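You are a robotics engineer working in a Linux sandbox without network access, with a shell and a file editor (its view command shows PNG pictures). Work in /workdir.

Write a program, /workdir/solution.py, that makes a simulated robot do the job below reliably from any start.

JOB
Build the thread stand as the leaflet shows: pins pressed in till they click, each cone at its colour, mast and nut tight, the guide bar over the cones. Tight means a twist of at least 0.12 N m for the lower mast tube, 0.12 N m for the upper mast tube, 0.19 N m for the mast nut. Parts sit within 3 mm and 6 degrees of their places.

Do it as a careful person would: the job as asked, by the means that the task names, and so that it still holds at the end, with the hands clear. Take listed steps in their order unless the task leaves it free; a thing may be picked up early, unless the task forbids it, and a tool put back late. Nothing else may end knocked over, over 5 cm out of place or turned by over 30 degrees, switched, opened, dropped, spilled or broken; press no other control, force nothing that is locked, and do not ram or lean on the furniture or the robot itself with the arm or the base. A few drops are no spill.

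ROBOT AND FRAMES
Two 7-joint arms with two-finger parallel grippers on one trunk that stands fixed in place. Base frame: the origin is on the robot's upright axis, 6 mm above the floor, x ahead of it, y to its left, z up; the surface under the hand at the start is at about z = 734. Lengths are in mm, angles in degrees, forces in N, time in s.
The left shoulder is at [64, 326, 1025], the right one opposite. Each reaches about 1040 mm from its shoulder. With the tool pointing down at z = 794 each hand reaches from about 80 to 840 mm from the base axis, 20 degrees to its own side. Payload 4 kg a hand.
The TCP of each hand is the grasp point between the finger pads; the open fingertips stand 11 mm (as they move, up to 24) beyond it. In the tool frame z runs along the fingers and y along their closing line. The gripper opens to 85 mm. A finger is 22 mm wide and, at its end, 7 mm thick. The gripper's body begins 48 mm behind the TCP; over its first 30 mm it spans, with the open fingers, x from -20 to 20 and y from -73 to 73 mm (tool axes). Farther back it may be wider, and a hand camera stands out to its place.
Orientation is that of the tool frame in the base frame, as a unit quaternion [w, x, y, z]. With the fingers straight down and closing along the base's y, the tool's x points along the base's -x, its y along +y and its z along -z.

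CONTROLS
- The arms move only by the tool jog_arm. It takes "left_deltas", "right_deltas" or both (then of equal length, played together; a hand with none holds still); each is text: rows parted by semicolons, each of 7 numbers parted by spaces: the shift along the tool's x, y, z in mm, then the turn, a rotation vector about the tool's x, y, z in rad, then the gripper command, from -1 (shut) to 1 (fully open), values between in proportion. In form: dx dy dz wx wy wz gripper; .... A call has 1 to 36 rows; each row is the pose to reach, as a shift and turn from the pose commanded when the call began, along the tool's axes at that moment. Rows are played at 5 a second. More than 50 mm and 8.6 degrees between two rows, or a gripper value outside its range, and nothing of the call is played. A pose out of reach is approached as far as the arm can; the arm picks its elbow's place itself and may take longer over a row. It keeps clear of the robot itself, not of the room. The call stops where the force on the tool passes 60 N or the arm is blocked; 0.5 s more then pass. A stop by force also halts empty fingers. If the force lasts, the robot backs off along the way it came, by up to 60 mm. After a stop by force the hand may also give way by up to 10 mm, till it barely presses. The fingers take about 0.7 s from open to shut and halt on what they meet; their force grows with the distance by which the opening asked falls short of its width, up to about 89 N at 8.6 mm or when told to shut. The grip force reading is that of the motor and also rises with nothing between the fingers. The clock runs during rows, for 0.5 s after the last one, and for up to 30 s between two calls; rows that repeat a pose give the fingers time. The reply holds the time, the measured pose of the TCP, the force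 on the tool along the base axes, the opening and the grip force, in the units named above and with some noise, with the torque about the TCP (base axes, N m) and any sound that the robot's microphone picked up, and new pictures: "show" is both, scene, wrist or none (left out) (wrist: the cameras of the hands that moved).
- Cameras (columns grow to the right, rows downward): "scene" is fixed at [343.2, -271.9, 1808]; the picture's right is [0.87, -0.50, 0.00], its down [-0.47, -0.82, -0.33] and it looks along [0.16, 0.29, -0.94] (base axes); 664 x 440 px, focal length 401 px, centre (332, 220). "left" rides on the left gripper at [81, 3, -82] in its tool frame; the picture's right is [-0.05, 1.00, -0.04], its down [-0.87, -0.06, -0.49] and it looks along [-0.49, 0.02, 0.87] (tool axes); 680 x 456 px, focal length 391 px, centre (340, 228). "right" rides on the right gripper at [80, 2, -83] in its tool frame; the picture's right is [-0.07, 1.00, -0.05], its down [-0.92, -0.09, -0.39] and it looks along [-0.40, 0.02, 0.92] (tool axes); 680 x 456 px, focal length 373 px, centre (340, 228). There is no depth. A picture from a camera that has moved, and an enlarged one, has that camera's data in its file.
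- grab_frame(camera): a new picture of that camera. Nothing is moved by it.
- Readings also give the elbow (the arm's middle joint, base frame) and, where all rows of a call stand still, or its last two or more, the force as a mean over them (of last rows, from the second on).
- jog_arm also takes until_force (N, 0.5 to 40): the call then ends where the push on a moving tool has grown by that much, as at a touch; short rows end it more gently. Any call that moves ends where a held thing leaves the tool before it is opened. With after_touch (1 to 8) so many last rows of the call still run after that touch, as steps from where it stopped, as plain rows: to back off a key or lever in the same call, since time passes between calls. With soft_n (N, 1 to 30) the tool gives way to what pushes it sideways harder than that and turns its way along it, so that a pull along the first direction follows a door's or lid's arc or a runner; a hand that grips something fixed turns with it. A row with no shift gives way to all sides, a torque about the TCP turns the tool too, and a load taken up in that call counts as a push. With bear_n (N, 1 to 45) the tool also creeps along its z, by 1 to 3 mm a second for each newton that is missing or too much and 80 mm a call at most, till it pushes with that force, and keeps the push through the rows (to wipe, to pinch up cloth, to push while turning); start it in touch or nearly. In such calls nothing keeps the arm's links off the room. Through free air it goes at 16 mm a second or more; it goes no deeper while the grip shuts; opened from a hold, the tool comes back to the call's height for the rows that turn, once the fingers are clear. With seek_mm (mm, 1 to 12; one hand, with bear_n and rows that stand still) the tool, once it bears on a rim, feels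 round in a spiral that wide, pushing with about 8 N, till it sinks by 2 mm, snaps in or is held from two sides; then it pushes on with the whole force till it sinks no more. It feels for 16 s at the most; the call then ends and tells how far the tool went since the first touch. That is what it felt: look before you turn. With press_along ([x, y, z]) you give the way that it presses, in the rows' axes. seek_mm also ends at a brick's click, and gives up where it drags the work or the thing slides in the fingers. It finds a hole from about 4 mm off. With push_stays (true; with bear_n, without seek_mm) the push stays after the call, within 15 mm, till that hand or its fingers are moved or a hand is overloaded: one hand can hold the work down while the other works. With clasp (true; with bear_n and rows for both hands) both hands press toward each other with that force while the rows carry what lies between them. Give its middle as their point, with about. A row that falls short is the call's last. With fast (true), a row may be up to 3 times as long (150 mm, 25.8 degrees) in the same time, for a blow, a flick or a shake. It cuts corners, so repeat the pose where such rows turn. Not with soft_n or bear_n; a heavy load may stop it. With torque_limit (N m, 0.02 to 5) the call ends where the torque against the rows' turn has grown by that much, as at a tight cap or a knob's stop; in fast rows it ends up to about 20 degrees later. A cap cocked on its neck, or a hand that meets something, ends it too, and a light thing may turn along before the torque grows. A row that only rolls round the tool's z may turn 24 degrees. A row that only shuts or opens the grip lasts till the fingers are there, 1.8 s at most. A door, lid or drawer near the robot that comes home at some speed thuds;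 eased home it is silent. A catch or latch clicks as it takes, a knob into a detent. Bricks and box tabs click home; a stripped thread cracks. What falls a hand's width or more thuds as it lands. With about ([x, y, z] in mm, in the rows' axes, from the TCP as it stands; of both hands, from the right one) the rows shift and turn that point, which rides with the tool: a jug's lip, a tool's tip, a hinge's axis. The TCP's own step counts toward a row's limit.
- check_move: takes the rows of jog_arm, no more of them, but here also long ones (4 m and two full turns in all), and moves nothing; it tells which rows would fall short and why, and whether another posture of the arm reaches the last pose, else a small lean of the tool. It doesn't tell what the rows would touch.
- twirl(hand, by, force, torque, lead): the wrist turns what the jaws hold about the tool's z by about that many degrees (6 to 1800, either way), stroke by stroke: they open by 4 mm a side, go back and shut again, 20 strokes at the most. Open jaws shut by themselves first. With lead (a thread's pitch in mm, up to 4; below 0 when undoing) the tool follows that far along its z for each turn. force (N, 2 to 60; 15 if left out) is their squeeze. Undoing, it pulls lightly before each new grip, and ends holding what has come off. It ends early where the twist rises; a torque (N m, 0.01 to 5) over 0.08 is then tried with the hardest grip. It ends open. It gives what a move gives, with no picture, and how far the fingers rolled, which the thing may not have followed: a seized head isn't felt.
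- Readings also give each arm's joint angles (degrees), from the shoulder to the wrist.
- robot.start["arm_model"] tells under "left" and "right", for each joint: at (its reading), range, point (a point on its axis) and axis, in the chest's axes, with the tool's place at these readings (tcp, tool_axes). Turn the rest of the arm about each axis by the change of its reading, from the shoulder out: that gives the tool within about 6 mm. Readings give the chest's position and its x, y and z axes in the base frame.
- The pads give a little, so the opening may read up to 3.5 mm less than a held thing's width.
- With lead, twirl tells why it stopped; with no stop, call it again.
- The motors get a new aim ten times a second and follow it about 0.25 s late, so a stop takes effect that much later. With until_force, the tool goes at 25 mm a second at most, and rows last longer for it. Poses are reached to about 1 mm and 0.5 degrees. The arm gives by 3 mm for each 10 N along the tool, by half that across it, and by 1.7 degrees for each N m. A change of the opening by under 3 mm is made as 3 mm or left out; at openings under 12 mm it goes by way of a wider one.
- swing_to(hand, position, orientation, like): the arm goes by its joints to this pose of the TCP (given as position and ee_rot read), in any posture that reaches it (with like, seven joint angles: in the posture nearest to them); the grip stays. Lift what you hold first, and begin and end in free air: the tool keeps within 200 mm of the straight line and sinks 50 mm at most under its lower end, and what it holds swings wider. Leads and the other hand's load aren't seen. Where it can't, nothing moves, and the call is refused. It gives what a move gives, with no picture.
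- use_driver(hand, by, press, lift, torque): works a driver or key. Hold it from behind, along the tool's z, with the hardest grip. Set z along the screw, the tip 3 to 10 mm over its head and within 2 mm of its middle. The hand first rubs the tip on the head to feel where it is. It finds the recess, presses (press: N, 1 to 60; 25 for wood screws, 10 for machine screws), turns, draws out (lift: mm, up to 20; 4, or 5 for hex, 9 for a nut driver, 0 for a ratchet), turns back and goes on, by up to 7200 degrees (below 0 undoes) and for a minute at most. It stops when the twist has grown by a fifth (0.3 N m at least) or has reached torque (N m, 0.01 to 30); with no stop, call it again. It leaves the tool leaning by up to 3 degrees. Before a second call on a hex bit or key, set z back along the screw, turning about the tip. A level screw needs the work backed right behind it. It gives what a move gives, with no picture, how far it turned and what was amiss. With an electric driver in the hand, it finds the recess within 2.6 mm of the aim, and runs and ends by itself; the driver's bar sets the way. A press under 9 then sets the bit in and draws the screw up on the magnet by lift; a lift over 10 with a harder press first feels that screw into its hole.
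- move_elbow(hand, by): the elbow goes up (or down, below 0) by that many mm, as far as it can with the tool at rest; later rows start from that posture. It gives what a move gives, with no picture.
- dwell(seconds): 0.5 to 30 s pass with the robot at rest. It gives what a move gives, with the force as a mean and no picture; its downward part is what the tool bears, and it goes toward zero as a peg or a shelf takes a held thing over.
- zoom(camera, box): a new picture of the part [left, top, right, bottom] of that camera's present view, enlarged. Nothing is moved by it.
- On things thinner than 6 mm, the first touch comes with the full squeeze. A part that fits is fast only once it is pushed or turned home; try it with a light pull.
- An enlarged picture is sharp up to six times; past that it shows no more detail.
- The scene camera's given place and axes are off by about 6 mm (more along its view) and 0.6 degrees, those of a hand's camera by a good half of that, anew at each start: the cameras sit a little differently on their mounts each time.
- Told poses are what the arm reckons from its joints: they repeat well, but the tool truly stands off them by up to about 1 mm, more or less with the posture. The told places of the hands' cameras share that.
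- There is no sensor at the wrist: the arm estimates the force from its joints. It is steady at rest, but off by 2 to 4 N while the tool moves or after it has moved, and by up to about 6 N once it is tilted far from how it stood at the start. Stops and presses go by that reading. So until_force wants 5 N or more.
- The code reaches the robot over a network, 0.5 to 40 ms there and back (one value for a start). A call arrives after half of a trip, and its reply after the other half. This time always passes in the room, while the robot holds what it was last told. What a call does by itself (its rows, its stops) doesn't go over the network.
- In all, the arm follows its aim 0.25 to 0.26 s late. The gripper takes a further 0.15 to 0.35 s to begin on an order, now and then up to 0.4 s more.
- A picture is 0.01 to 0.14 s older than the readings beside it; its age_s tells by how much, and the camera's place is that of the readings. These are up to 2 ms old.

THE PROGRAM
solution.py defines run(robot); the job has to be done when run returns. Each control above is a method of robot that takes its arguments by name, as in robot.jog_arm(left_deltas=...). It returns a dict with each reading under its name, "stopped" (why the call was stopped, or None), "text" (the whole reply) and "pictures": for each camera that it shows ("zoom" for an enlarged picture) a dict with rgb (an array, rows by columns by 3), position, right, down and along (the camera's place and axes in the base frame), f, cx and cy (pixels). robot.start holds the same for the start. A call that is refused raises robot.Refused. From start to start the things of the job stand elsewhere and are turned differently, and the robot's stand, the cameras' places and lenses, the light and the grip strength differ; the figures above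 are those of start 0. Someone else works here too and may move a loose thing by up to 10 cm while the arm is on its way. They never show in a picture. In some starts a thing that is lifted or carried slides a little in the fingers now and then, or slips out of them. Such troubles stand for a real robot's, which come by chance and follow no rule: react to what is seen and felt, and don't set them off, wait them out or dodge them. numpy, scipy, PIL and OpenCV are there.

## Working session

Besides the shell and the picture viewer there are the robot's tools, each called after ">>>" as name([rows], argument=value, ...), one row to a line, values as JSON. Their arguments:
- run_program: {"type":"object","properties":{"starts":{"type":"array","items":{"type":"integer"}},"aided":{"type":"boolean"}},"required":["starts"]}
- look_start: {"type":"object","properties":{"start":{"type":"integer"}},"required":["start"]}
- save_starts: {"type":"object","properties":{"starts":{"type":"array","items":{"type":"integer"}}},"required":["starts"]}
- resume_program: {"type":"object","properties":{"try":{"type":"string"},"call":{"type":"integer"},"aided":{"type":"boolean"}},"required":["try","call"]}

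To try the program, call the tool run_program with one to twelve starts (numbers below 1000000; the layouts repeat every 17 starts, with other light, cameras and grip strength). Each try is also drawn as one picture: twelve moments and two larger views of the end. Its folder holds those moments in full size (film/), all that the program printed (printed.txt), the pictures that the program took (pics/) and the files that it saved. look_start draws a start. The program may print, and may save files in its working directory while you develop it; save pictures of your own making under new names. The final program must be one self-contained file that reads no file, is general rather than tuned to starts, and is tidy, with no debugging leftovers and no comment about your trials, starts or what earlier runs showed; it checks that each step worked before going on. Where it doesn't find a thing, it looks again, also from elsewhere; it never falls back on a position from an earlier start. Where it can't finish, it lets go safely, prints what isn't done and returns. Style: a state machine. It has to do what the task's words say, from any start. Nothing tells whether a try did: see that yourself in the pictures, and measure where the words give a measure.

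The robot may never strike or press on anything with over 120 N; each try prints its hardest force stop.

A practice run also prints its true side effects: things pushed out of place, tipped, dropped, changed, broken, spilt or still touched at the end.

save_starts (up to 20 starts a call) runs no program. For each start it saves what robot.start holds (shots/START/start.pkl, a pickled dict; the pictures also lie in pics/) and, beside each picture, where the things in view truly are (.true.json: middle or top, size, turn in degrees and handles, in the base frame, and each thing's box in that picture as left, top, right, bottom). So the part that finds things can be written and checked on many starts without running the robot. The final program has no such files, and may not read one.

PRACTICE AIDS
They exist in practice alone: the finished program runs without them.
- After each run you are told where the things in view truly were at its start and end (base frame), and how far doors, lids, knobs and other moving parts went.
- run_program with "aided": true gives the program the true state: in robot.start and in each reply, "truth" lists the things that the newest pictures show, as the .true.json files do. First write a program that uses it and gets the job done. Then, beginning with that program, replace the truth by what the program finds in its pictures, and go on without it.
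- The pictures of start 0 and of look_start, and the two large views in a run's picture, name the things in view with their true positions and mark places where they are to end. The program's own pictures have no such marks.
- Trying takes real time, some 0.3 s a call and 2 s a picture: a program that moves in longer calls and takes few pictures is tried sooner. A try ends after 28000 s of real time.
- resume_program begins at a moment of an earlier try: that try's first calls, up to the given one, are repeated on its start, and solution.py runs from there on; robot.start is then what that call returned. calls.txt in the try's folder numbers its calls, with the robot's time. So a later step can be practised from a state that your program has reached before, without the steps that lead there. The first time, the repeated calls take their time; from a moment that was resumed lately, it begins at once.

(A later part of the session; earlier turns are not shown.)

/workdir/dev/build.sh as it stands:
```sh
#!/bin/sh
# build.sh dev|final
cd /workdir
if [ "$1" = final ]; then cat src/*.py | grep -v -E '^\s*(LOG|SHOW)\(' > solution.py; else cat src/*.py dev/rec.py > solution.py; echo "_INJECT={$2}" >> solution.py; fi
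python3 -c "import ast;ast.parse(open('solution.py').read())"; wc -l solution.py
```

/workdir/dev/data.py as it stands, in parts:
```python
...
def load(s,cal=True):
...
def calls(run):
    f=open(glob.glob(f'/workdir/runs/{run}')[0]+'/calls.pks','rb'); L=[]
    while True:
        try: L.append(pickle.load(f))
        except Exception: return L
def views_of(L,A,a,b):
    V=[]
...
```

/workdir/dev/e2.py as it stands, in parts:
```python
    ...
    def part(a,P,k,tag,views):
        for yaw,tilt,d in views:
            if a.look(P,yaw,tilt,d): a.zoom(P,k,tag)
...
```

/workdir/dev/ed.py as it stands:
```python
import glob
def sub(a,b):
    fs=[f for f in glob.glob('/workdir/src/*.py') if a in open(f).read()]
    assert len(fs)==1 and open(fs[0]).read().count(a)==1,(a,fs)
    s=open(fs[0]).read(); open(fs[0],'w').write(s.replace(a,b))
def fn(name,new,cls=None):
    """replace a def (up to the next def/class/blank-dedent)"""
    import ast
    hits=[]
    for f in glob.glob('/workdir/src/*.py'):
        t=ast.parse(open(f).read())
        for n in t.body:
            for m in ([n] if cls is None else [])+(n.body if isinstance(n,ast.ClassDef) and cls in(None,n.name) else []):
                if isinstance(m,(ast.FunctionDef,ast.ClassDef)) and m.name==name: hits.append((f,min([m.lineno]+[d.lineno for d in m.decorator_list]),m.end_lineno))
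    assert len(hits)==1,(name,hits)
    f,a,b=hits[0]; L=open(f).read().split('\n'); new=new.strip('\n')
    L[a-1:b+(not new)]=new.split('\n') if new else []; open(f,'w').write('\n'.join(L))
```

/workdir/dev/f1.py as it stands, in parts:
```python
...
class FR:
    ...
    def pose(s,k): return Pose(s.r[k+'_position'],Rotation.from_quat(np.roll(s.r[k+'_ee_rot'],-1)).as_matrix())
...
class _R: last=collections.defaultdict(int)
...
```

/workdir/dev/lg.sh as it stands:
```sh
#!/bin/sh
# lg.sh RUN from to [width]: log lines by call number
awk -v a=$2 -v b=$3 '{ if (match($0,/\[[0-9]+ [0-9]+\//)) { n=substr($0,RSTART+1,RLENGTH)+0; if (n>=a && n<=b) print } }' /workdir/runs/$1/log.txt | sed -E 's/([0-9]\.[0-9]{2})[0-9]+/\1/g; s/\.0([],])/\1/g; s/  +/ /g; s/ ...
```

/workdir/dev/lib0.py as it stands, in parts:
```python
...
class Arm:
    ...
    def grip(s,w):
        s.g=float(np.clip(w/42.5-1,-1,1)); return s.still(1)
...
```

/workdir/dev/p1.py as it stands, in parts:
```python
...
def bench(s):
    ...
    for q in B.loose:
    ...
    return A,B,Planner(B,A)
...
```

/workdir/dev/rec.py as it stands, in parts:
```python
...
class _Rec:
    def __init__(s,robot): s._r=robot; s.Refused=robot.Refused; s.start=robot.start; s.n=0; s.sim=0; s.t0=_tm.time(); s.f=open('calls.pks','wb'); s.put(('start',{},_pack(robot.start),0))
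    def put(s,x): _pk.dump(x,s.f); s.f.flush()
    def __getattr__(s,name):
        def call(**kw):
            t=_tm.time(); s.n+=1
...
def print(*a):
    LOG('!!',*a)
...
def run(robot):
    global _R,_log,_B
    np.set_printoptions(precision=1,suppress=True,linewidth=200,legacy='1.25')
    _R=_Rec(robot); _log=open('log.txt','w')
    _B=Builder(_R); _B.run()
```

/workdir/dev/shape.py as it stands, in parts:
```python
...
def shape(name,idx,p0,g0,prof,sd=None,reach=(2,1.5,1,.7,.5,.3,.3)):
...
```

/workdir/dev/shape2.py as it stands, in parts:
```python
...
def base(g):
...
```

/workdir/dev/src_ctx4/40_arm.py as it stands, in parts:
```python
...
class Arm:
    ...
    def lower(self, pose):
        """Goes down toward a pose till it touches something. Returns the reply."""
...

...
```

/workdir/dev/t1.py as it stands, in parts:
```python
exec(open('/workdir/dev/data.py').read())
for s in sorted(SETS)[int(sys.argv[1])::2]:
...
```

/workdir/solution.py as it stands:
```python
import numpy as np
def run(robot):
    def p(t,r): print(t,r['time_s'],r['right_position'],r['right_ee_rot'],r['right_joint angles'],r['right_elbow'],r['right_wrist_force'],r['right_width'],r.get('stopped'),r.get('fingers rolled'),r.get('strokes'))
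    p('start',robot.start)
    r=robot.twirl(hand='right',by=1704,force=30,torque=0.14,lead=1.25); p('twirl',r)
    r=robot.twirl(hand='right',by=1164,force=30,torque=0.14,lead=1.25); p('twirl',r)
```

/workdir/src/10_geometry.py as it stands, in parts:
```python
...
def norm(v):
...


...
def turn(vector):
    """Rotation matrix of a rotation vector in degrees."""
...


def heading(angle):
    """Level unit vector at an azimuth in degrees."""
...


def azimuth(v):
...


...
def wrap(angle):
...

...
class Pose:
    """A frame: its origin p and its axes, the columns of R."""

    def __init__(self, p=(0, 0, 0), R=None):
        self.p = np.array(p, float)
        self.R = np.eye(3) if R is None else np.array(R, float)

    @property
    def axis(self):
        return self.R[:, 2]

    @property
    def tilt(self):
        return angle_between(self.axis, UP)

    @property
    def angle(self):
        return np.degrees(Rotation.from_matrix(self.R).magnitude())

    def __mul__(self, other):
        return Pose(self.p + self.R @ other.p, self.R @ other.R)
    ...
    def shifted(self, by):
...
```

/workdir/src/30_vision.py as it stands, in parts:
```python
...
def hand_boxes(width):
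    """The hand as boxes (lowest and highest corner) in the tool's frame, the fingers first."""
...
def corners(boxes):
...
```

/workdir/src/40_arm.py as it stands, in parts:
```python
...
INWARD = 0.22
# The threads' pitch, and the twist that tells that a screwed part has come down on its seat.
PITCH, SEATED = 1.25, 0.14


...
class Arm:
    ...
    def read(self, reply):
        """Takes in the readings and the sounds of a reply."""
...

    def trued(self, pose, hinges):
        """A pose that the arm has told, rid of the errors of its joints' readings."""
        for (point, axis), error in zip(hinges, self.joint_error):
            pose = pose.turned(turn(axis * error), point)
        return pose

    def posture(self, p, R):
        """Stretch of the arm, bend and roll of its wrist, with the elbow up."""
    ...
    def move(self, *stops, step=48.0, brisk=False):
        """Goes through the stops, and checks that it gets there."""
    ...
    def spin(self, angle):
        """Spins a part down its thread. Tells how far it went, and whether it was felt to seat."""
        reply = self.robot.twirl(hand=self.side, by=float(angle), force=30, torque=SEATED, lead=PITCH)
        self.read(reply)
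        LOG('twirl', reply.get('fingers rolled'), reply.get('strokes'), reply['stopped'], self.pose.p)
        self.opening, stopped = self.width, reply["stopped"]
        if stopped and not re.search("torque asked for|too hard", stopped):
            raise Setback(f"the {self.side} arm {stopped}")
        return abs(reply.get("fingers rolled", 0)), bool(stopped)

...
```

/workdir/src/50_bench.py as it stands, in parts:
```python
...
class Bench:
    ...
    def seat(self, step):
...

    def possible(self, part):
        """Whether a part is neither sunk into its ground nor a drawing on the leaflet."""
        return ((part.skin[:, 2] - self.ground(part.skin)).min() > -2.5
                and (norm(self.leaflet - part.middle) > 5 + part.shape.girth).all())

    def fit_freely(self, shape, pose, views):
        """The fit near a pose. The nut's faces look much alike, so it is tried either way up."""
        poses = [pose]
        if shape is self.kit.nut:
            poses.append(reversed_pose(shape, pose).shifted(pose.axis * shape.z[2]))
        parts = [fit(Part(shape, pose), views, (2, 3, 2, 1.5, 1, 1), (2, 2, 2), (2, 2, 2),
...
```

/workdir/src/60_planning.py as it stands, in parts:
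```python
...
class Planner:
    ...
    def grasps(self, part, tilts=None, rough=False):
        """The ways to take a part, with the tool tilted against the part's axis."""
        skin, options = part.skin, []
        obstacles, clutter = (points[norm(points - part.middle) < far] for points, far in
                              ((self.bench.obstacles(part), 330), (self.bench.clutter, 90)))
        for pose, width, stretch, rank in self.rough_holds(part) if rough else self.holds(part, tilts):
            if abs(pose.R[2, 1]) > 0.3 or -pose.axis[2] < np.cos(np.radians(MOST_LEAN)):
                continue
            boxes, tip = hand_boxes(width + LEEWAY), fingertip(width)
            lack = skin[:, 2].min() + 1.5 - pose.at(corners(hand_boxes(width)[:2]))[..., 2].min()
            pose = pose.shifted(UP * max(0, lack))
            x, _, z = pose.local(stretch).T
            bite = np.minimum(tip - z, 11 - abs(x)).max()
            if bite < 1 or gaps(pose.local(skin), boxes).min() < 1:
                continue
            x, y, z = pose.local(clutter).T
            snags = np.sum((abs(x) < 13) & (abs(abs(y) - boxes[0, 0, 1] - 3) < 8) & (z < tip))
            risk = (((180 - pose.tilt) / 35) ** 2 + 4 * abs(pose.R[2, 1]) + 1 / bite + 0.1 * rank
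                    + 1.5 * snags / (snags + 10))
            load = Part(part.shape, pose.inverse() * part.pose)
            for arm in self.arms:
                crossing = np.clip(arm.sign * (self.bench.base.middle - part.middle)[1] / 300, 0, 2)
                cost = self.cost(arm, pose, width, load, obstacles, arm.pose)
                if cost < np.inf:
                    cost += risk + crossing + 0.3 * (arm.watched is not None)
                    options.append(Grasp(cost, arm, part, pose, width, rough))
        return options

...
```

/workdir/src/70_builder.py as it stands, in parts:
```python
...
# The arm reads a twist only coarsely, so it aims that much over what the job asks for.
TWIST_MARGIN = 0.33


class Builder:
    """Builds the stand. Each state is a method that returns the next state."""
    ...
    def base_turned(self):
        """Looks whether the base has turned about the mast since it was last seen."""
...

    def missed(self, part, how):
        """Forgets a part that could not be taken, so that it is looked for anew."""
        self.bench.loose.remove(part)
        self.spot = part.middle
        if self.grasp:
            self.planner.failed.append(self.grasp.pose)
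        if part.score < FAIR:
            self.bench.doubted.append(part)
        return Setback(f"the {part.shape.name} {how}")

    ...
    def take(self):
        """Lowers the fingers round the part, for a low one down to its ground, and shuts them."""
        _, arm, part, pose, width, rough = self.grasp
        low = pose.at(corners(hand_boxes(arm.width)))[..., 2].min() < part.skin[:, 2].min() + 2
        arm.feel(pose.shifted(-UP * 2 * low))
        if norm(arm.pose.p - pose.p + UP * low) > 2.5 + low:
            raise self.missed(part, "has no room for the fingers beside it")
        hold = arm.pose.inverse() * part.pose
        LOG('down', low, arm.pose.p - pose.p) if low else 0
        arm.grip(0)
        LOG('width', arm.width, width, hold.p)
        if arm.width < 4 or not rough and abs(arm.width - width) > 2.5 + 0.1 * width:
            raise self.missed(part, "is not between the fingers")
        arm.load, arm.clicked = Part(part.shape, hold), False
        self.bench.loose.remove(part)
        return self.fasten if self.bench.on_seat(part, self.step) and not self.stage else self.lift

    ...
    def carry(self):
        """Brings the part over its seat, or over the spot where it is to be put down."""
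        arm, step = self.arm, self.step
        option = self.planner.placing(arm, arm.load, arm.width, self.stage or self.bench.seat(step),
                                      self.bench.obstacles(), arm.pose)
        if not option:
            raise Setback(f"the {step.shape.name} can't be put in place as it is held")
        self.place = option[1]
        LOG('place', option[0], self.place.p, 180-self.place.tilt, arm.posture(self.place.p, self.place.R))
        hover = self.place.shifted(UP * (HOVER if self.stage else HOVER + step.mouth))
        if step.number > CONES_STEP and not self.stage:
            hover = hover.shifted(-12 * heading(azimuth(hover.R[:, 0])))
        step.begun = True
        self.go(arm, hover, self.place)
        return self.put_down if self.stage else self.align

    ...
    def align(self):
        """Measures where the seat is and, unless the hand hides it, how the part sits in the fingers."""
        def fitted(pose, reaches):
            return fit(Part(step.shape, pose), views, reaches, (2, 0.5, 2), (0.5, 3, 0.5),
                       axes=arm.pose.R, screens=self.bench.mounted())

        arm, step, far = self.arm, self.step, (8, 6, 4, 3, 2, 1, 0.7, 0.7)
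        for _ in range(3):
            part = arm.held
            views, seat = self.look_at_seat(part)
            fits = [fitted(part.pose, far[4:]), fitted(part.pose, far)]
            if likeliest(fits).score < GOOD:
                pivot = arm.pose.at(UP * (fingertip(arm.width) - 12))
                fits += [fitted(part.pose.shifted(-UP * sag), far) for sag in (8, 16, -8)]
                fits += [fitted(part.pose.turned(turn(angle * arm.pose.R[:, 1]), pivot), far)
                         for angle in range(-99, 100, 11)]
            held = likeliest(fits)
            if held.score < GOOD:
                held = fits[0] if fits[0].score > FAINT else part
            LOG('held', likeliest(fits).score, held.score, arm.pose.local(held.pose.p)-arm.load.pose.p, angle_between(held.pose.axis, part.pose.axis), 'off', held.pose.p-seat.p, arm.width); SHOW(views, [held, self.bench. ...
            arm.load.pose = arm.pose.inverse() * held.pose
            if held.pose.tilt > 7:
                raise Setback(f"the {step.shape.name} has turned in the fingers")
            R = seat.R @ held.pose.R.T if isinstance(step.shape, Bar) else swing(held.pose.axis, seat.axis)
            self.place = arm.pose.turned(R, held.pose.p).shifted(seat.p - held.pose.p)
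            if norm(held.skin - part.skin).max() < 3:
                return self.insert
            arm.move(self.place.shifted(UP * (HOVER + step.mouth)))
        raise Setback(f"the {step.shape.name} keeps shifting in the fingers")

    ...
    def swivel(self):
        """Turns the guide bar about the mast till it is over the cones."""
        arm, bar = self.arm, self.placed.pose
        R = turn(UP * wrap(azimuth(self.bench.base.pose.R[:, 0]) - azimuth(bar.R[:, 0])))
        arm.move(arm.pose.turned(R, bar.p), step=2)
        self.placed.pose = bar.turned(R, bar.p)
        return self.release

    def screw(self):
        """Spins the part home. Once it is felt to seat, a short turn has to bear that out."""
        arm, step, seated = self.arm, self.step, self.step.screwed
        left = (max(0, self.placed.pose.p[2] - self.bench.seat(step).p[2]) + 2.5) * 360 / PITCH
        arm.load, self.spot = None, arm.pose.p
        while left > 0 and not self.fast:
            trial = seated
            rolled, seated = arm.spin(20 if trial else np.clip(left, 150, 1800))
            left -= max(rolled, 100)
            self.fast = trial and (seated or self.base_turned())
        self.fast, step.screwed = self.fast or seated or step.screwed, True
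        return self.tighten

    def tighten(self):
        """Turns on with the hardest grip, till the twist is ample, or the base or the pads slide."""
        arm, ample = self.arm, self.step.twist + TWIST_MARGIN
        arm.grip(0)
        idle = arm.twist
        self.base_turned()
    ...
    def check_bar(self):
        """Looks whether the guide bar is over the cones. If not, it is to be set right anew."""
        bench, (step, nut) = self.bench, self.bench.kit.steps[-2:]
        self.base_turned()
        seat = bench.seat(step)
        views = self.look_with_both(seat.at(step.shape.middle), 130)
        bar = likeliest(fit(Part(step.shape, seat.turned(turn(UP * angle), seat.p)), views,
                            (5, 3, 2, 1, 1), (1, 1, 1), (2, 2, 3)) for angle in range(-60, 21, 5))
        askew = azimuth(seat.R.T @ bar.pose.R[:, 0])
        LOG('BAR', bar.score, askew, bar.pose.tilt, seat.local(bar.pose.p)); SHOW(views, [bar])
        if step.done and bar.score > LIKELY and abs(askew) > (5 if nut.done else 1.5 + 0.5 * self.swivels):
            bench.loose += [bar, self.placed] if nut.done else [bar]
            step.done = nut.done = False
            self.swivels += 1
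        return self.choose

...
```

```bash
cd /workdir
cat > /tmp/e.py <<'E'
exec(open('/workdir/dev/ed.py').read())
fn('possible','''
    def possible(self, part):
        """Whether a part is neither sunk into its ground nor a drawing on the leaflet.

        Past the table's edge, its hub or collar may hang lower."""
        skin = part.skin
        past_edge = self.bare is not None and WORK_AREA.read(self.bare, skin) == 0
        return ((self.ground(skin) - skin[:, 2] < 2.5 + 4 * past_edge).all()
                and (norm(self.leaflet - part.middle) > 5 + part.shape.girth).all())
''')
sub('''        skin, options = part.skin, []
        obstacles, clutter''','''        skin, options = part.skin, []
        ground = max(skin[:, 2].min(), self.bench.table - 0.5)
        obstacles, clutter''')
sub('lack = skin[:, 2].min() + 1.5 -','lack = ground + 1.5 -')
sub('''        low = pose.at(corners(hand_boxes(arm.width)))[..., 2].min() < part.skin[:, 2].min() + 2
''','''        ground = max(part.skin[:, 2].min(), self.bench.table - 0.5)
        low = pose.at(corners(hand_boxes(arm.width)))[..., 2].min() < ground + 2
''')
sub('for sag in (8, 16, -8)]','for sag in (-8, 8, 16, 24, 32, 40)]')
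sub('''            arm.move(self.place.shifted(UP * (HOVER + step.mouth)))
        raise''','''            hover = self.hover()
            arm.move(arm.pose.shifted(UP * max(0, hover.p[2] - arm.pose.p[2])), hover)
        raise''')
sub('''        hover = self.place.shifted(UP * (HOVER if self.stage else HOVER + step.mouth))
        if step.number > CONES_STEP and not self.stage:
            hover = hover.shifted(-12 * heading(azimuth(hover.R[:, 0])))
        step.begun = True
        self.go(arm, hover, self.place)
''','''        step.begun = True
        self.go(arm, self.place.shifted(UP * HOVER) if self.stage else self.hover(), self.place)
''')
sub('''    def missed(self, part, how):''','''    def hover(self):
        """The tool's pose over the seat; over the mast it stands back, for its camera to see the tip."""
        back = 12 * (self.step.number > CONES_STEP) * heading(azimuth(self.place.R[:, 0]))
        return self.place.shifted(UP * (HOVER + self.step.mouth) - back)

    def missed(self, part, how):''')
sub('''    def trued(self, pose, hinges):''','''    @property
    def roll_ahead(self):
        """How far the hand can still turn a screw in without coming near the wrist's limit."""
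        return self.posture(self.pose.p, self.pose.R)[2] + 100

    def trued(self, pose, hinges):''')
fn('screw','''
    def screw(self):
        """Spins the part home, stroke by stroke. Once it is felt to seat, a short turn bears that out."""
        arm, step, seated = self.arm, self.step, self.step.screwed
        left = (max(0, self.placed.pose.p[2] - self.bench.seat(step).p[2]) + 2.5) * 360 / PITCH
        arm.load, self.spot = None, arm.pose.p
        while left > 0 and not self.fast:
            checking = seated
            if arm.roll_ahead < (20 if checking else 60):
                arm.grip(self.grasp.width + LEEWAY)
                wound_back = arm.pose.R @ turn(UP * (arm.roll_ahead - STROKE))
                arm.move(Pose([*self.spot[:2], arm.pose.p[2]], wound_back))
            rolled, seated = arm.spin(20 if checking else min(arm.roll_ahead, STROKE))
            left -= max(rolled, 100)
            self.fast = checking and (seated or self.base_turned())
        self.fast, step.screwed = self.fast or seated or step.screwed, True
        return self.tighten
''')
sub('''# The threads' pitch, and the twist that tells that a screwed part has come down on its seat.
PITCH, SEATED = 1.25, 0.14
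''','''# The threads' pitch, the turn of one stroke, and the twist that tells that a part is down on its seat.
PITCH, STROKE, SEATED = 1.25, 180.0, 0.14
''')
sub('''TWIST_MARGIN = 0.33
''','''TWIST_MARGIN = 0.33
# The nut drags the guide bar along as it tightens, so the bar is set that far the other way.
BAR_LEAD = 0.8
''')
sub('''wrap(azimuth(self.bench.base.pose.R[:, 0]) - azimuth(bar.R[:, 0]))''','''wrap(azimuth(self.bench.base.pose.R[:, 0]) + BAR_LEAD - azimuth(bar.R[:, 0]))''')
sub('''        askew = azimuth(seat.R.T @ bar.pose.R[:, 0])
''','''        askew = azimuth(seat.R.T @ bar.pose.R[:, 0]) - (0 if nut.done else BAR_LEAD)
''')
sub("reply['stopped'], self.pose.p)","reply['stopped'], self.pose.p, self.joints[[2,6]])")
E
python3 /tmp/e.py
python3 - <<'E'
s=open('/workdir/dev/rec.py').read()
s=s.replace("def put(s,x): _pk.dump(x,s.f); s.f.flush()","""def put(s,x):
        if s.f.tell()>30e6: s.f.close(); s.f=open(f'calls.pks{s.n:04d}','wb')
        _pk.dump(x,s.f); s.f.flush()""")
s=s.replace("    _B=Builder(_R); _B.run()","""    if not _RESUME: _B=Builder(_R); return _B.run()
    import glob
    class U(_pk.Unpickler):
        def persistent_load(s,k): return globals().get(k)
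    f=sorted(glob.glob(f'/workdir/runs/{_RESUME[0]}/state{_RESUME[1]:04d}*'))[0]; _B=U(open(f,'rb')).load(); _R.n=_RESUME[1]
    for x in (_B,*_B.arms): x.robot=_R
    K=_B.bench.kit; N=Kit(K.size,[c.name.split()[0] for c in K.cones])
    for a,b in zip(K.shapes+[K.base],N.shapes+[N.base]): a.__dict__.update(b.__dict__)
    def begin(self): return getattr(self,f.split('_')[-1][:-4])
    Builder.begin=begin; _B.run()
_RESUME=None""")
open('/workdir/dev/rec.py','w').write(s)
s=open('/workdir/dev/data.py').read()
s=s.replace("""    f=open(glob.glob(f'/workdir/runs/{run}')[0]+'/calls.pks','rb'); L=[]
    while True:
        try: L.append(pickle.load(f))
        except Exception: return L
""","""    L=[]; d=glob.glob(f'/workdir/runs/{run}')[0]
    for g in sorted(glob.glob(d+'/calls.pks*')):
        f=open(g,'rb')
        while True:
            try: L.append(pickle.load(f))
            except Exception: break
    m=re.findall(r"^_RESUME=\\('[^']*',(\\d+)\\)",open(d+'/solution.py').read(),re.M)
    return [('pad',{},'',0)]*(int(m[-1]) if m else 0)+L
""")
open('/workdir/dev/data.py','w').write(s)
E
dev/build.sh dev; echo "_RESUME=('028_start206',787)" >> solution.py; grep -n "twirl" dev/f1.py | cut -c1-250
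```

```text
2258 solution.py
23:    def twirl(s,**k): return {**s.r,'stopped':'torque asked for','fingers rolled':2}
```

>>> resume_program(try="028_start206", call=787)

```text
start 206: the program ran to its end; ended at 1709 s after 125 calls; force stops 0; side effects: none; picture: runs/031_start206/film.png
truly, at the start (base frame, mm): thread stand base middle [634.0, -195.0, 752.0], turned 69.0 degrees; cone holder middle [623.0, 221.0, 763.0], turned -108.0 degrees; red thread cone middle [450.0, -564.0, 790.0], turned 93.0 degrees; cone holder middle [625.0, 139.0, 763.0], turned 70.0 degrees; yellow thread cone middle [469.0, -484.0, 790.0], turned -5.0 degrees; cone holder middle [639.0, 63.0, 763.0], turned 103.0 degrees; green thread cone middle [606.0, -722.0, 760.0], turned 164.0 degrees; cone holder middle [626.0, 2.0, 763.0], turned -77.0 degrees; blue thread cone middle [678.0, -495.0, 790.0], turned 57.0 degrees; thread guide bar middle [782.0, 113.0, 755.0], turned -101.0 degrees; spool pin middle [691.0, 179.0, 788.0], turned 3.0 degrees; spool pin middle [693.0, 140.0, 788.0], turned 166.0 degrees; spool pin middle [696.0, 101.0, 788.0], turned 7.0 degrees; spool pin middle [691.0, 35.0, 786.0], turned -147.0 degrees; lower mast tube middle [631.0, -432.0, 801.0], turned -13.0 degrees; upper mast tube middle [572.0, -406.0, 809.0], turned 145.0 degrees
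truly, at the end (base frame, mm): thread stand base middle [634.0, -195.0, 752.0], turned 69.0 degrees; cone holder middle [685.0, -112.0, 774.0], turned -169.0 degrees; red thread cone middle [615.0, -290.0, 806.0], turned 132.0 degrees; cone holder middle [662.0, -171.0, 774.0], turned -91.0 degrees; yellow thread cone middle [639.0, -232.0, 806.0], turned 13.0 degrees; cone holder middle [639.0, -231.0, 774.0], turned 91.0 degrees; green thread cone middle [664.0, -171.0, 806.0], turned 32.0 degrees; cone holder middle [616.0, -291.0, 774.0], turned -108.0 degrees; blue thread cone middle [686.0, -111.0, 806.0], turned 80.0 degrees; thread guide bar middle [625.0, -191.0, 959.0], turned -111.0 degrees; spool pin middle [685.0, -111.0, 784.0], turned -77.0 degrees; spool pin middle [662.0, -171.0, 784.0], turned 75.0 degrees; spool pin middle [639.0, -231.0, 784.0], turned -75.0 degrees; spool pin middle [616.0, -291.0, 784.0], turned 152.0 degrees; lower mast tube middle [602.0, -182.0, 810.0], turned 149.0 degrees; upper mast tube middle [602.0, -182.0, 915.0], turned 168.0 degrees
[912] The thread stand is built.
```

```bash
cd /workdir; dev/lg.sh 031_start206 787 1000 170 | grep -v -E "track|support|anchor| base " | sed 's/the twist at the wrist rose to the torque asked for/ROSE/'
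```

```text
#799 stands guide bar [([486, -45, 751], 0, 0.32), ([483, -32, 755], 4, 0.19)]
#799 leans guide bar [([483, -43, 742], 1, 0.57), ([486, -45, 751], 0, 0.32)]
#799 search [518.8 -35.1 758.2] 4 [('guide bar', [483, -43, 742], 0.57, 1)] TRUTH []
>inspect >choose >approach #799 PLAN guide bar right 0.87 [506.1 -69.5 763.8] lean 0.85 urg 0 None
#802 seen 0.56 0.55 0.57 [ 0.5 -0.1 0. ]
>take #803 down True [ 0.6 -0.1 -1.3]
#804 width 15.60 14.08 [-30.3 53.4 28. ]
>lift >carry #804 place 0.01 [ 639.7 -229.6 979. ] 0.32 (643.27, 79.98, -121.42)
#808 held 0.45 0.45 [-0.1 -0.6 1.5] 2.09 off [ 3.9 11.1 41.2] 15.60
#811 held 0.53 0.53 [ 0.3 -0.2 0.4] 0.08 off [ 4.4 10.1 44. ] 15.60
>insert #813 height [-0. -0.4 14.2]
#814 BEAR [-0. -0.3 6. ]
#815 SEEK [ 1. -2.1 -3.7]
#822 VERIFY guide bar 0.48 [-0.6 -0.1 0.1] 2.53 3.49 True
#826 BAR 0.54 2.51 3.32 [-0.3 -0. -0. ]
>choose >approach #826 PLAN guide bar right 0.32 [ 630. -191.3 976.4] lean 3.32 urg 2 None
#829 seen 0.50 0.57 0.54 [-0.2 0.3 -0. ]
>take #830 down True [-0.3 -0. -2.5]
#831 width 13.70 14.08 [-28.4 0.1 25. ]
#836 VERIFY guide bar 0.56 [-0.1 -0.3 0.7] 3.33 1.18 True
#840 BAR 0.63 0.36 3.34 [-0. 0.2 0.3]
>choose >approach #840 PLAN mast nut right 1.51 [ 478.3 -389.6 774. ] lean 0.00 urg 0 None
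#843 seen 0.62 0.63 0.72 [-0.5 0.5 0. ]
>take #845 width 27.20 26.35 [-0.6 -0. 26.3]
>lift >carry #845 place 0.05 [ 601.3 -182.2 994. ] 0.39 (624.59, 78.70, -86.73)
#849 held 0.64 0.64 [ 1.2 -0.3 -0.8] 0.44 off [-5.3 10.2 29.8] 27.20
>insert #851 height [ 0.1 -0.9 6.4]
>fasten >screw #855 twirl 180.00 2 None [ 601.2 -181.7 999. ] [ 35.3 -85.5]
#859 twirl 180.00 2 None [ 601.1 -182. 999.2] [ 25.2 -89.6]
#863 twirl 180.00 2 None [ 601.2 -182.5 998.9] [ 21.1 -91. ]
#867 twirl 180.00 2 None [ 601.5 -181.4 998.8] [ 20.7 -91.6]
#871 twirl 180.00 2 None [ 601. -182.4 998.6] [ 20.3 -91.5]
#875 twirl 180.00 2 None [ 601. -182.9 997.9] [ 20. -91.6]
#879 twirl 180.00 2 None [ 601.9 -182.5 998.2] [ 20. -92.1]
#883 twirl 180.00 2 None [ 601.3 -181.9 998. ] [ 19.7 -91.8]
#887 twirl 180.00 2 None [ 601.3 -182.5 997.5] [ 19.7 -91.9]
#891 twirl 180.00 2 None [ 601.1 -182.2 997.1] [ 19.6 -91.9]
#895 twirl 120.00 3 ROSE [ 600.9 -182.2 996.9] [-1.4 -8.2]
#896 twirl 2.00 2 ROSE [ 600.9 -182. 997.1] [ 0.2 -14.6]
#900 tighten 0.09 True -15.80
#906 VERIFY mast nut 0.57 [ 0. -0.7 1. ] 0.44 -0.03 True
#910 BAR 0.53 0.85 0.36 [-0.2 -0.4 -0.1]
>choose #912 !! The thread stand is built.
```

View /workdir/runs/031_start206/film.png

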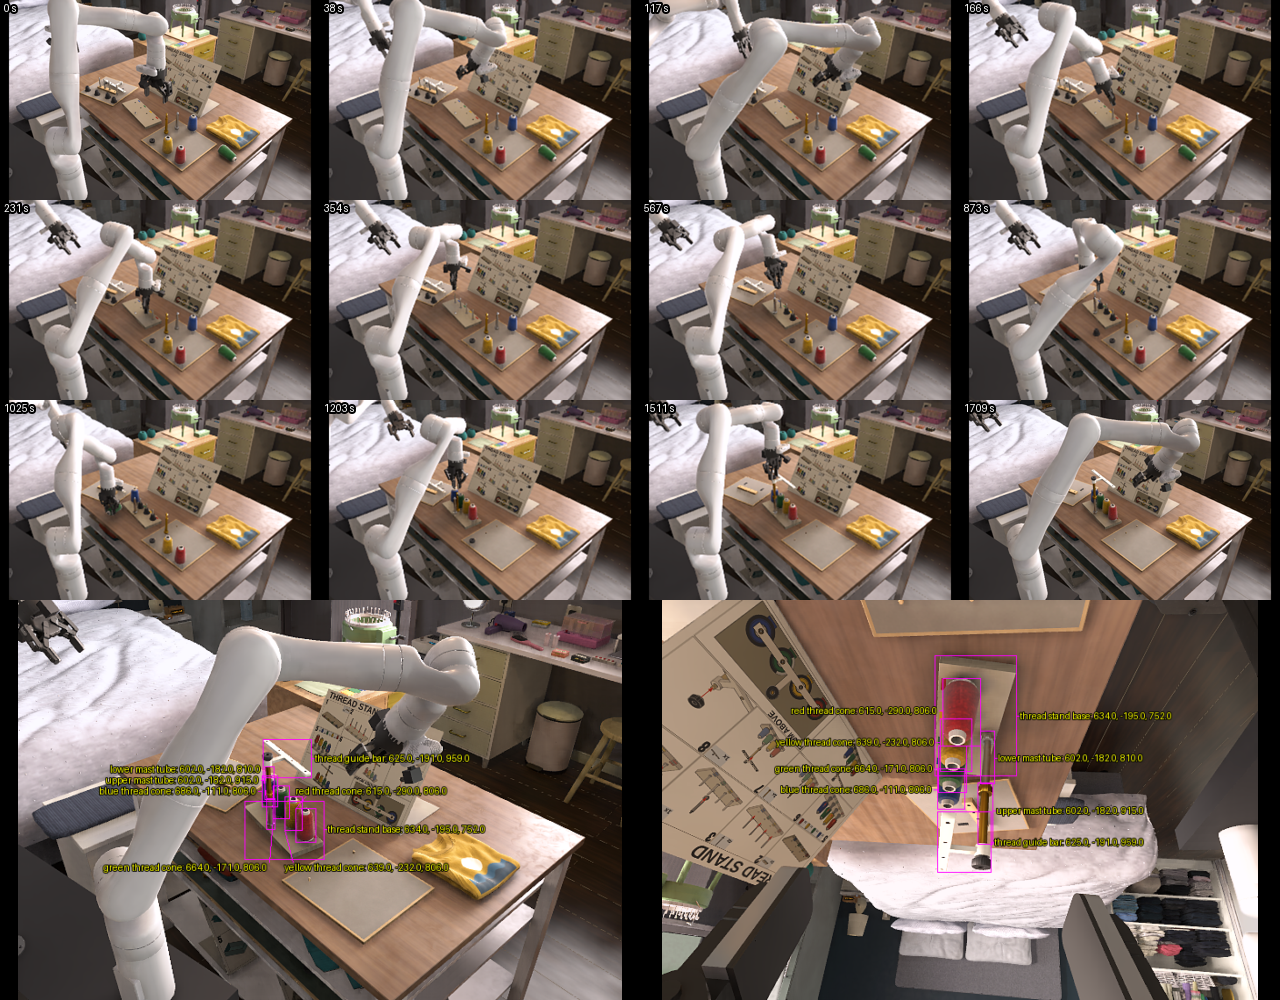

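```bash
cd /workdir
python3 - <<'E'
import cv2,numpy as np,glob
fs=sorted(glob.glob('runs/031_start206/pics/*.png')); print([f[-14:] for f in fs[:8]])
a=cv2.imread(fs[4]); b=cv2.imread('runs/028_start206/show0781.jpg')
cv2.imwrite('v/a.png',np.hstack([cv2.resize(a,(680,456)),b]))
E
printf 'def run(robot):\n    pass\n' > solution.py
```

```text
['/847_right.png', '/850_right.png', '/853_right.png', '/856_right.png', '/859_right.png', '/865_right.png', 's/866_zoom.png', '/868_right.png']
```

View /workdir/v/a.png

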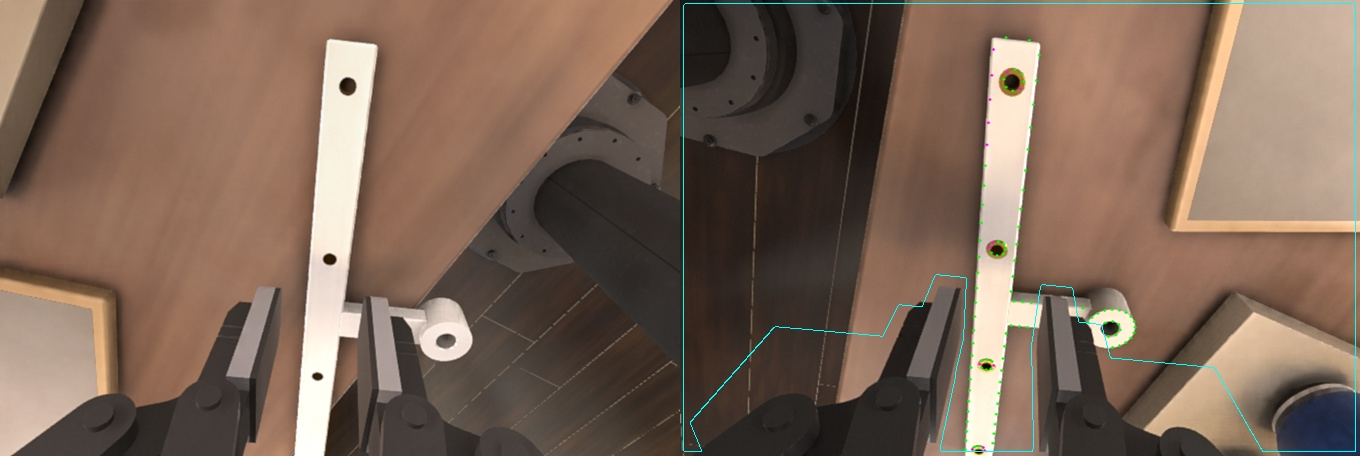

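>>> resume_program(try="028_start206", call=1)

```text
start 206: the program ran to its end; ended at 2 s after 0 calls; force stops 0; side effects: none; picture: runs/032_start206/film.png
truly, at the start (base frame, mm): thread stand base middle [634.0, -195.0, 752.0], turned 69.0 degrees; cone holder middle [623.0, 221.0, 763.0], turned -108.0 degrees; red thread cone middle [450.0, -564.0, 790.0], turned 93.0 degrees; cone holder middle [625.0, 139.0, 763.0], turned 70.0 degrees; yellow thread cone middle [469.0, -484.0, 790.0], turned -5.0 degrees; cone holder middle [639.0, 63.0, 763.0], turned 103.0 degrees; green thread cone middle [606.0, -722.0, 760.0], turned 164.0 degrees; cone holder middle [626.0, 2.0, 763.0], turned -77.0 degrees; blue thread cone middle [678.0, -495.0, 790.0], turned 57.0 degrees; thread guide bar middle [782.0, 113.0, 755.0], turned -101.0 degrees; spool pin middle [691.0, 179.0, 788.0], turned 3.0 degrees; spool pin middle [693.0, 140.0, 788.0], turned 166.0 degrees; spool pin middle [696.0, 101.0, 788.0], turned 7.0 degrees; spool pin middle [691.0, 35.0, 786.0], turned -147.0 degrees; lower mast tube middle [631.0, -432.0, 801.0], turned -13.0 degrees; upper mast tube middle [572.0, -406.0, 809.0], turned 145.0 degrees
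truly, at the end (base frame, mm): thread stand base middle [634.0, -195.0, 752.0], turned 69.0 degrees; cone holder middle [623.0, 221.0, 763.0], turned -108.0 degrees; red thread cone middle [450.0, -564.0, 790.0], turned 93.0 degrees; cone holder middle [625.0, 139.0, 763.0], turned 70.0 degrees; yellow thread cone middle [469.0, -484.0, 790.0], turned -5.0 degrees; cone holder middle [639.0, 63.0, 763.0], turned 103.0 degrees; green thread cone middle [606.0, -722.0, 760.0], turned 164.0 degrees; cone holder middle [626.0, 2.0, 763.0], turned -77.0 degrees; blue thread cone middle [678.0, -495.0, 790.0], turned 57.0 degrees; thread guide bar middle [782.0, 113.0, 755.0], turned -101.0 degrees; spool pin middle [691.0, 179.0, 788.0], turned 3.0 degrees; spool pin middle [693.0, 140.0, 788.0], turned 166.0 degrees; spool pin middle [696.0, 101.0, 788.0], turned 7.0 degrees; spool pin middle [691.0, 35.0, 786.0], turned -147.0 degrees; lower mast tube middle [631.0, -432.0, 801.0], turned -13.0 degrees; upper mast tube middle [572.0, -406.0, 809.0], turned 145.0 degrees
```

```bash
cd /workdir; dev/build.sh final
```

```text
2135 solution.py
```

```bash
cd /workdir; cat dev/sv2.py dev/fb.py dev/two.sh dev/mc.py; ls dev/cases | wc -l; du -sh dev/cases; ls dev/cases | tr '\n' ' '
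```

```text
# replays the first survey of logged runs: sv2.py shard glob...
exec(open('/workdir/dev/data.py').read())
def LOG(*a): pass
for d in sorted(sum([glob.glob('runs/'+g) for g in sys.argv[2:]],[]))[int(sys.argv[1])::2]:
    f=open(d+'/calls.pks','rb'); n=int(re.search(r'\[(\d+) \S+\] size',open(d+'/log.txt').read())[1]); L=[pickle.load(f) for _ in range(n+1)]
    rb=Fake(); rb.start=unpack(L[0][2]); b=Builder(rb); V=views_of(L,b.arms,0,n); b.look_all_over=lambda:V; b.surveys=1; t=time.time(); b.survey(); B=b.bench
    s=lambda P:' '.join(f"{p.shape.name.replace('cone h','h').replace('mast n','n')[:2]}{p.score*100:.0f}"+(f'/{p.pose.tilt:.0f}' if p.pose.tilt>6 else '') for p in P)
    print(d[5:],s(B.loose),'|',s(B.suspects),'%.0fs'%(time.time()-t),flush=True)
# finder benchmark: fb.py shard [patterns]
exec(open('/workdir/dev/data.py').read())
def LOG(*a): pass
def fcase(f):
    run,n,sub,x=pickle.load(open(f,'rb')); b=state(run,n); V=views_of(sub,b.arms,0,len(sub))
    B=b.bench; B.__dict__.setdefault('suspects',[]); B.doubted=[]
    B.loose=[p for p in B.loose if not(p.shape is b.step.shape and (p.pose.tilt>25 or norm(p.middle-x['centre'])<9))]
    return b,B,V,x
if 'fb' in sys.argv[0]:
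  for f in sorted(sum([glob.glob(f'/workdir/dev/cases/*{p}*') for p in sys.argv[2:] or ['']],[]))[int(sys.argv[1])::2]:
    b,B,V,x=fcase(f); t=time.time(); sh=b.step.shape
    B.check_parts(V,[p for p in B.loose if norm(p.middle[:2]-b.spot[:2])<110]); old=list(B.loose); C=[]; acc=B.accept
    B.accept=lambda c,*a:(C.extend(c),acc(c,*a))
    B.find_parts(V,around=b.spot[:2]); C=[p for p in B.loose if p not in old]+B.suspects if 'suspects' in Bench().__dict__ else sorted(C,key=lambda p:-p.score)
    C=[p for p in C if p.shape is sh]; near=lambda p:norm((p.middle-x['centre'])[:2])<(40 if sh is B.kit.bar else 25)
    g=[p for p in C if near(p)]; o=[p for p in C if not near(p)]
    print(f[19:-4],sh.name[:9],(f'rank {C.index(g[0])} {g[0].score:.2f} err {(g[0].middle-x["centre"]).round().astype(int)} {g[0].pose.tilt-x["tilt"]:.0f}' if g else 'MISSED'),'| other',[(round(float(p.score),2),*p.middle.round().astype(int).tolist()) for p in o[:1]],len(o),'%.0fs'%(time.time()-t),flush=True)
#!/bin/sh
# two.sh script args: both shards
s=$1; shift
timeout 560 python3 $s 0 "$@" > /tmp/s0.txt 2>&1 &
timeout 560 python3 $s 1 "$@" > /tmp/s1.txt 2>&1; wait; cat /tmp/s0.txt /tmp/s1.txt
# Monte Carlo of fallen parts through the planner: mc.py shard seconds [shape words]
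exec(open('/workdir/dev/p1.py').read())
rng=np.random.default_rng(int(sys.argv[1])); T0=time.time(); stat=collections.defaultdict(list); names=sys.argv[3:]
S=[s for s in sorted(SETS) if s not in(2,18)]
def case(seed):
    rng=np.random.default_rng(seed); s=S[rng.integers(len(S))]; A,B,P=bench(s)
    if s in(27,28,31): B.base.pose=B.base.pose.shifted(P.drag()[1])
    K=B.kit; num=rng.choice([2,2,3,4,4,5,5,6,7,8]); c=[x for x in K.steps if x.number==num]; st=c[rng.integers(len(c))]
    if names and not any(st.shape.name.endswith(n) for n in names): return
    for x in K.steps:
        if x is st: break
        x.done=True; B.loose.remove([q for q in B.loose if q.shape is x.shape][0])
    part=[q for q in B.loose if q.shape is st.shape][0]; sh=st.shape; tree=cKDTree(np.vstack([B.leaflet]+[q.skin for q in B.parts(part)]))
    for _ in range(500):
        xy=np.r_[B.seat(st).p[:2]+rng.normal(0,55,2),0]
        tilt=3.7 if sh is K.bar else sh.lying_tilt if sh.slim else rng.choice([0,90,180]) if sh is K.nut else rng.choice([0,sh.lying_tilt,sh.lying_tilt,sh.lying_tilt])
        on=(abs(B.base.pose.local(xy)[:2])<K.base.half).all()
        if sh is K.bar and on: lev=B.base.pose.p[2]+93*K.size
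        else: lev=B.base.pose.p[2] if on else B.table+(0 if WORK_AREA.read(B.bare,xy) else 8.7)
        part.pose=sh.rest(tilt,rng.uniform(0,360),lev).shifted(xy)
        if not on and (abs(B.base.pose.local(part.skin)[:,:2])<K.base.half).all(1).any(): continue
        if sh is not K.bar and any(map(part.overlaps,B.parts(part))): continue
        if cKDTree(B.leaflet[:,:2]).query(part.middle[:2])[0]<10: continue
        if tree.query(part.skin)[0].min()>2 or (sh is K.bar and on): break
    return s,A,B,P,st,part,on
if __name__=='__main__' and 'mc' in sys.argv[0]:
  seed=int(sys.argv[1])
  while time.time()-T0<float(sys.argv[2]):
    seed+=2; c=case(seed)
    if not c: continue
    s,A,B,P,st,part,on=c; t=time.time(); o=f'seed {seed} L{s} {st.shape.name} on={on} loc={B.base.pose.local(part.middle).round()} tilt {part.pose.tilt:.0f} az {wrap(azimuth(part.pose.axis)-azimuth(B.base.pose.R[:,0])):.0f} reach {min(norm((part.middle-a.shoulder)[:2]) for a in A):.0f}:'; ok=False
    for k in range(4):
        gs=P.grasps(part); g=P.transfer(gs,B.seat(st))
        if g: o+=f' seat {g.cost:.1f}'; ok=True; break
        g,stage=P.way_round(part,B.seat(st))
        if not g: o+=f' FAIL grasps={len(gs)}'; break
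        o+=f" stage@{stage.tilt:.0f} {g.cost:.1f} {g.rough}"; part.pose=stage
    stat[st.shape.name.split()[-1]].append((ok,k,time.time()-t))
    if not ok: print(o,'%.0fs'%(time.time()-t),flush=True)
  for k,v in stat.items(): v=np.array(v,float); print(k,len(v),'ok %.2f stages %.2f t %.1f max %.0f'%(*v.mean(0),v[:,2].max()))
103
174M	dev/cases
021_130_0158.pkl 022_121_0088.pkl 022_121_0161.pkl 022_121_0197.pkl 022_121_0226.pkl 022_124_0177.pkl 022_124_0283.pkl 022_124_0321.pkl 022_124_0412.pkl 022_124_0450.pkl 022_124_0491.pkl 022_124_0527.pkl 022_124_0553.pkl 022_124_0565.pkl 022_130_0127.pkl 022_130_0149.pkl 022_130_0201.pkl 022_130_0288.pkl 022_130_0311.pkl 022_130_0335.pkl 022_130_0458.pkl 022_140_0106.pkl 022_140_0185.pkl 022_140_0197.pkl 024_137_0187.pkl 024_137_0297.pkl 024_137_0358.pkl 024_137_0383.pkl 024_137_0559.pkl 024_137_0629.pkl 024_137_0672.pkl 024_137_0696.pkl 024_137_0722.pkl 024_138_0086.pkl 024_138_0180.pkl 024_138_0243.pkl 024_138_0366.pkl 024_138_0410.pkl 024_138_0450.pkl 024_138_0484.pkl 024_138_0675.pkl 024_138_0699.pkl 024_138_0748.pkl 024_138_0772.pkl 024_138_0819.pkl 024_138_0849.pkl 024_138_0886.pkl 024_138_0931.pkl 024_138_0953.pkl 024_138_0986.pkl 024_149_0325.pkl 024_149_0365.pkl 024_149_0388.pkl 024_149_0435.pkl 024_149_0477.pkl 024_149_0498.pkl 024_149_0528.pkl 024_149_0685.pkl 024_150_0404.pkl 024_150_0475.pkl 024_150_0501.pkl 024_150_0755.pkl 024_150_0901.pkl 025_153_0125.pkl 025_153_0165.pkl 025_153_0201.pkl 025_153_0236.pkl 025_153_0324.pkl 025_153_0392.pkl 025_153_0444.pkl 025_153_0522.pkl 025_153_0567.pkl 025_153_0603.pkl 025_153_0651.pkl 025_153_0689.pkl 025_153_0720.pkl 025_153_0753.pkl 025_153_0790.pkl 025_153_0802.pkl 025_153_0899.pkl 025_156_0221.pkl 025_156_0318.pkl 025_156_0417.pkl 025_156_0440.pkl 025_156_0539.pkl 025_156_0582.pkl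 025_156_0625.pkl 025_156_0672.pkl 025_156_0694.pkl 025_156_0730.pkl 025_156_0769.pkl 025_156_0837.pkl 025_161_0217.pkl 025_162_0124.pkl 025_162_0285.pkl 025_162_0359.pkl 025_162_0414.pkl 025_162_0445.pkl 025_162_0484.pkl 025_162_0540.pkl 025_162_0577.pkl 025_162_0615.pkl 025_162_0691.pkl 
```

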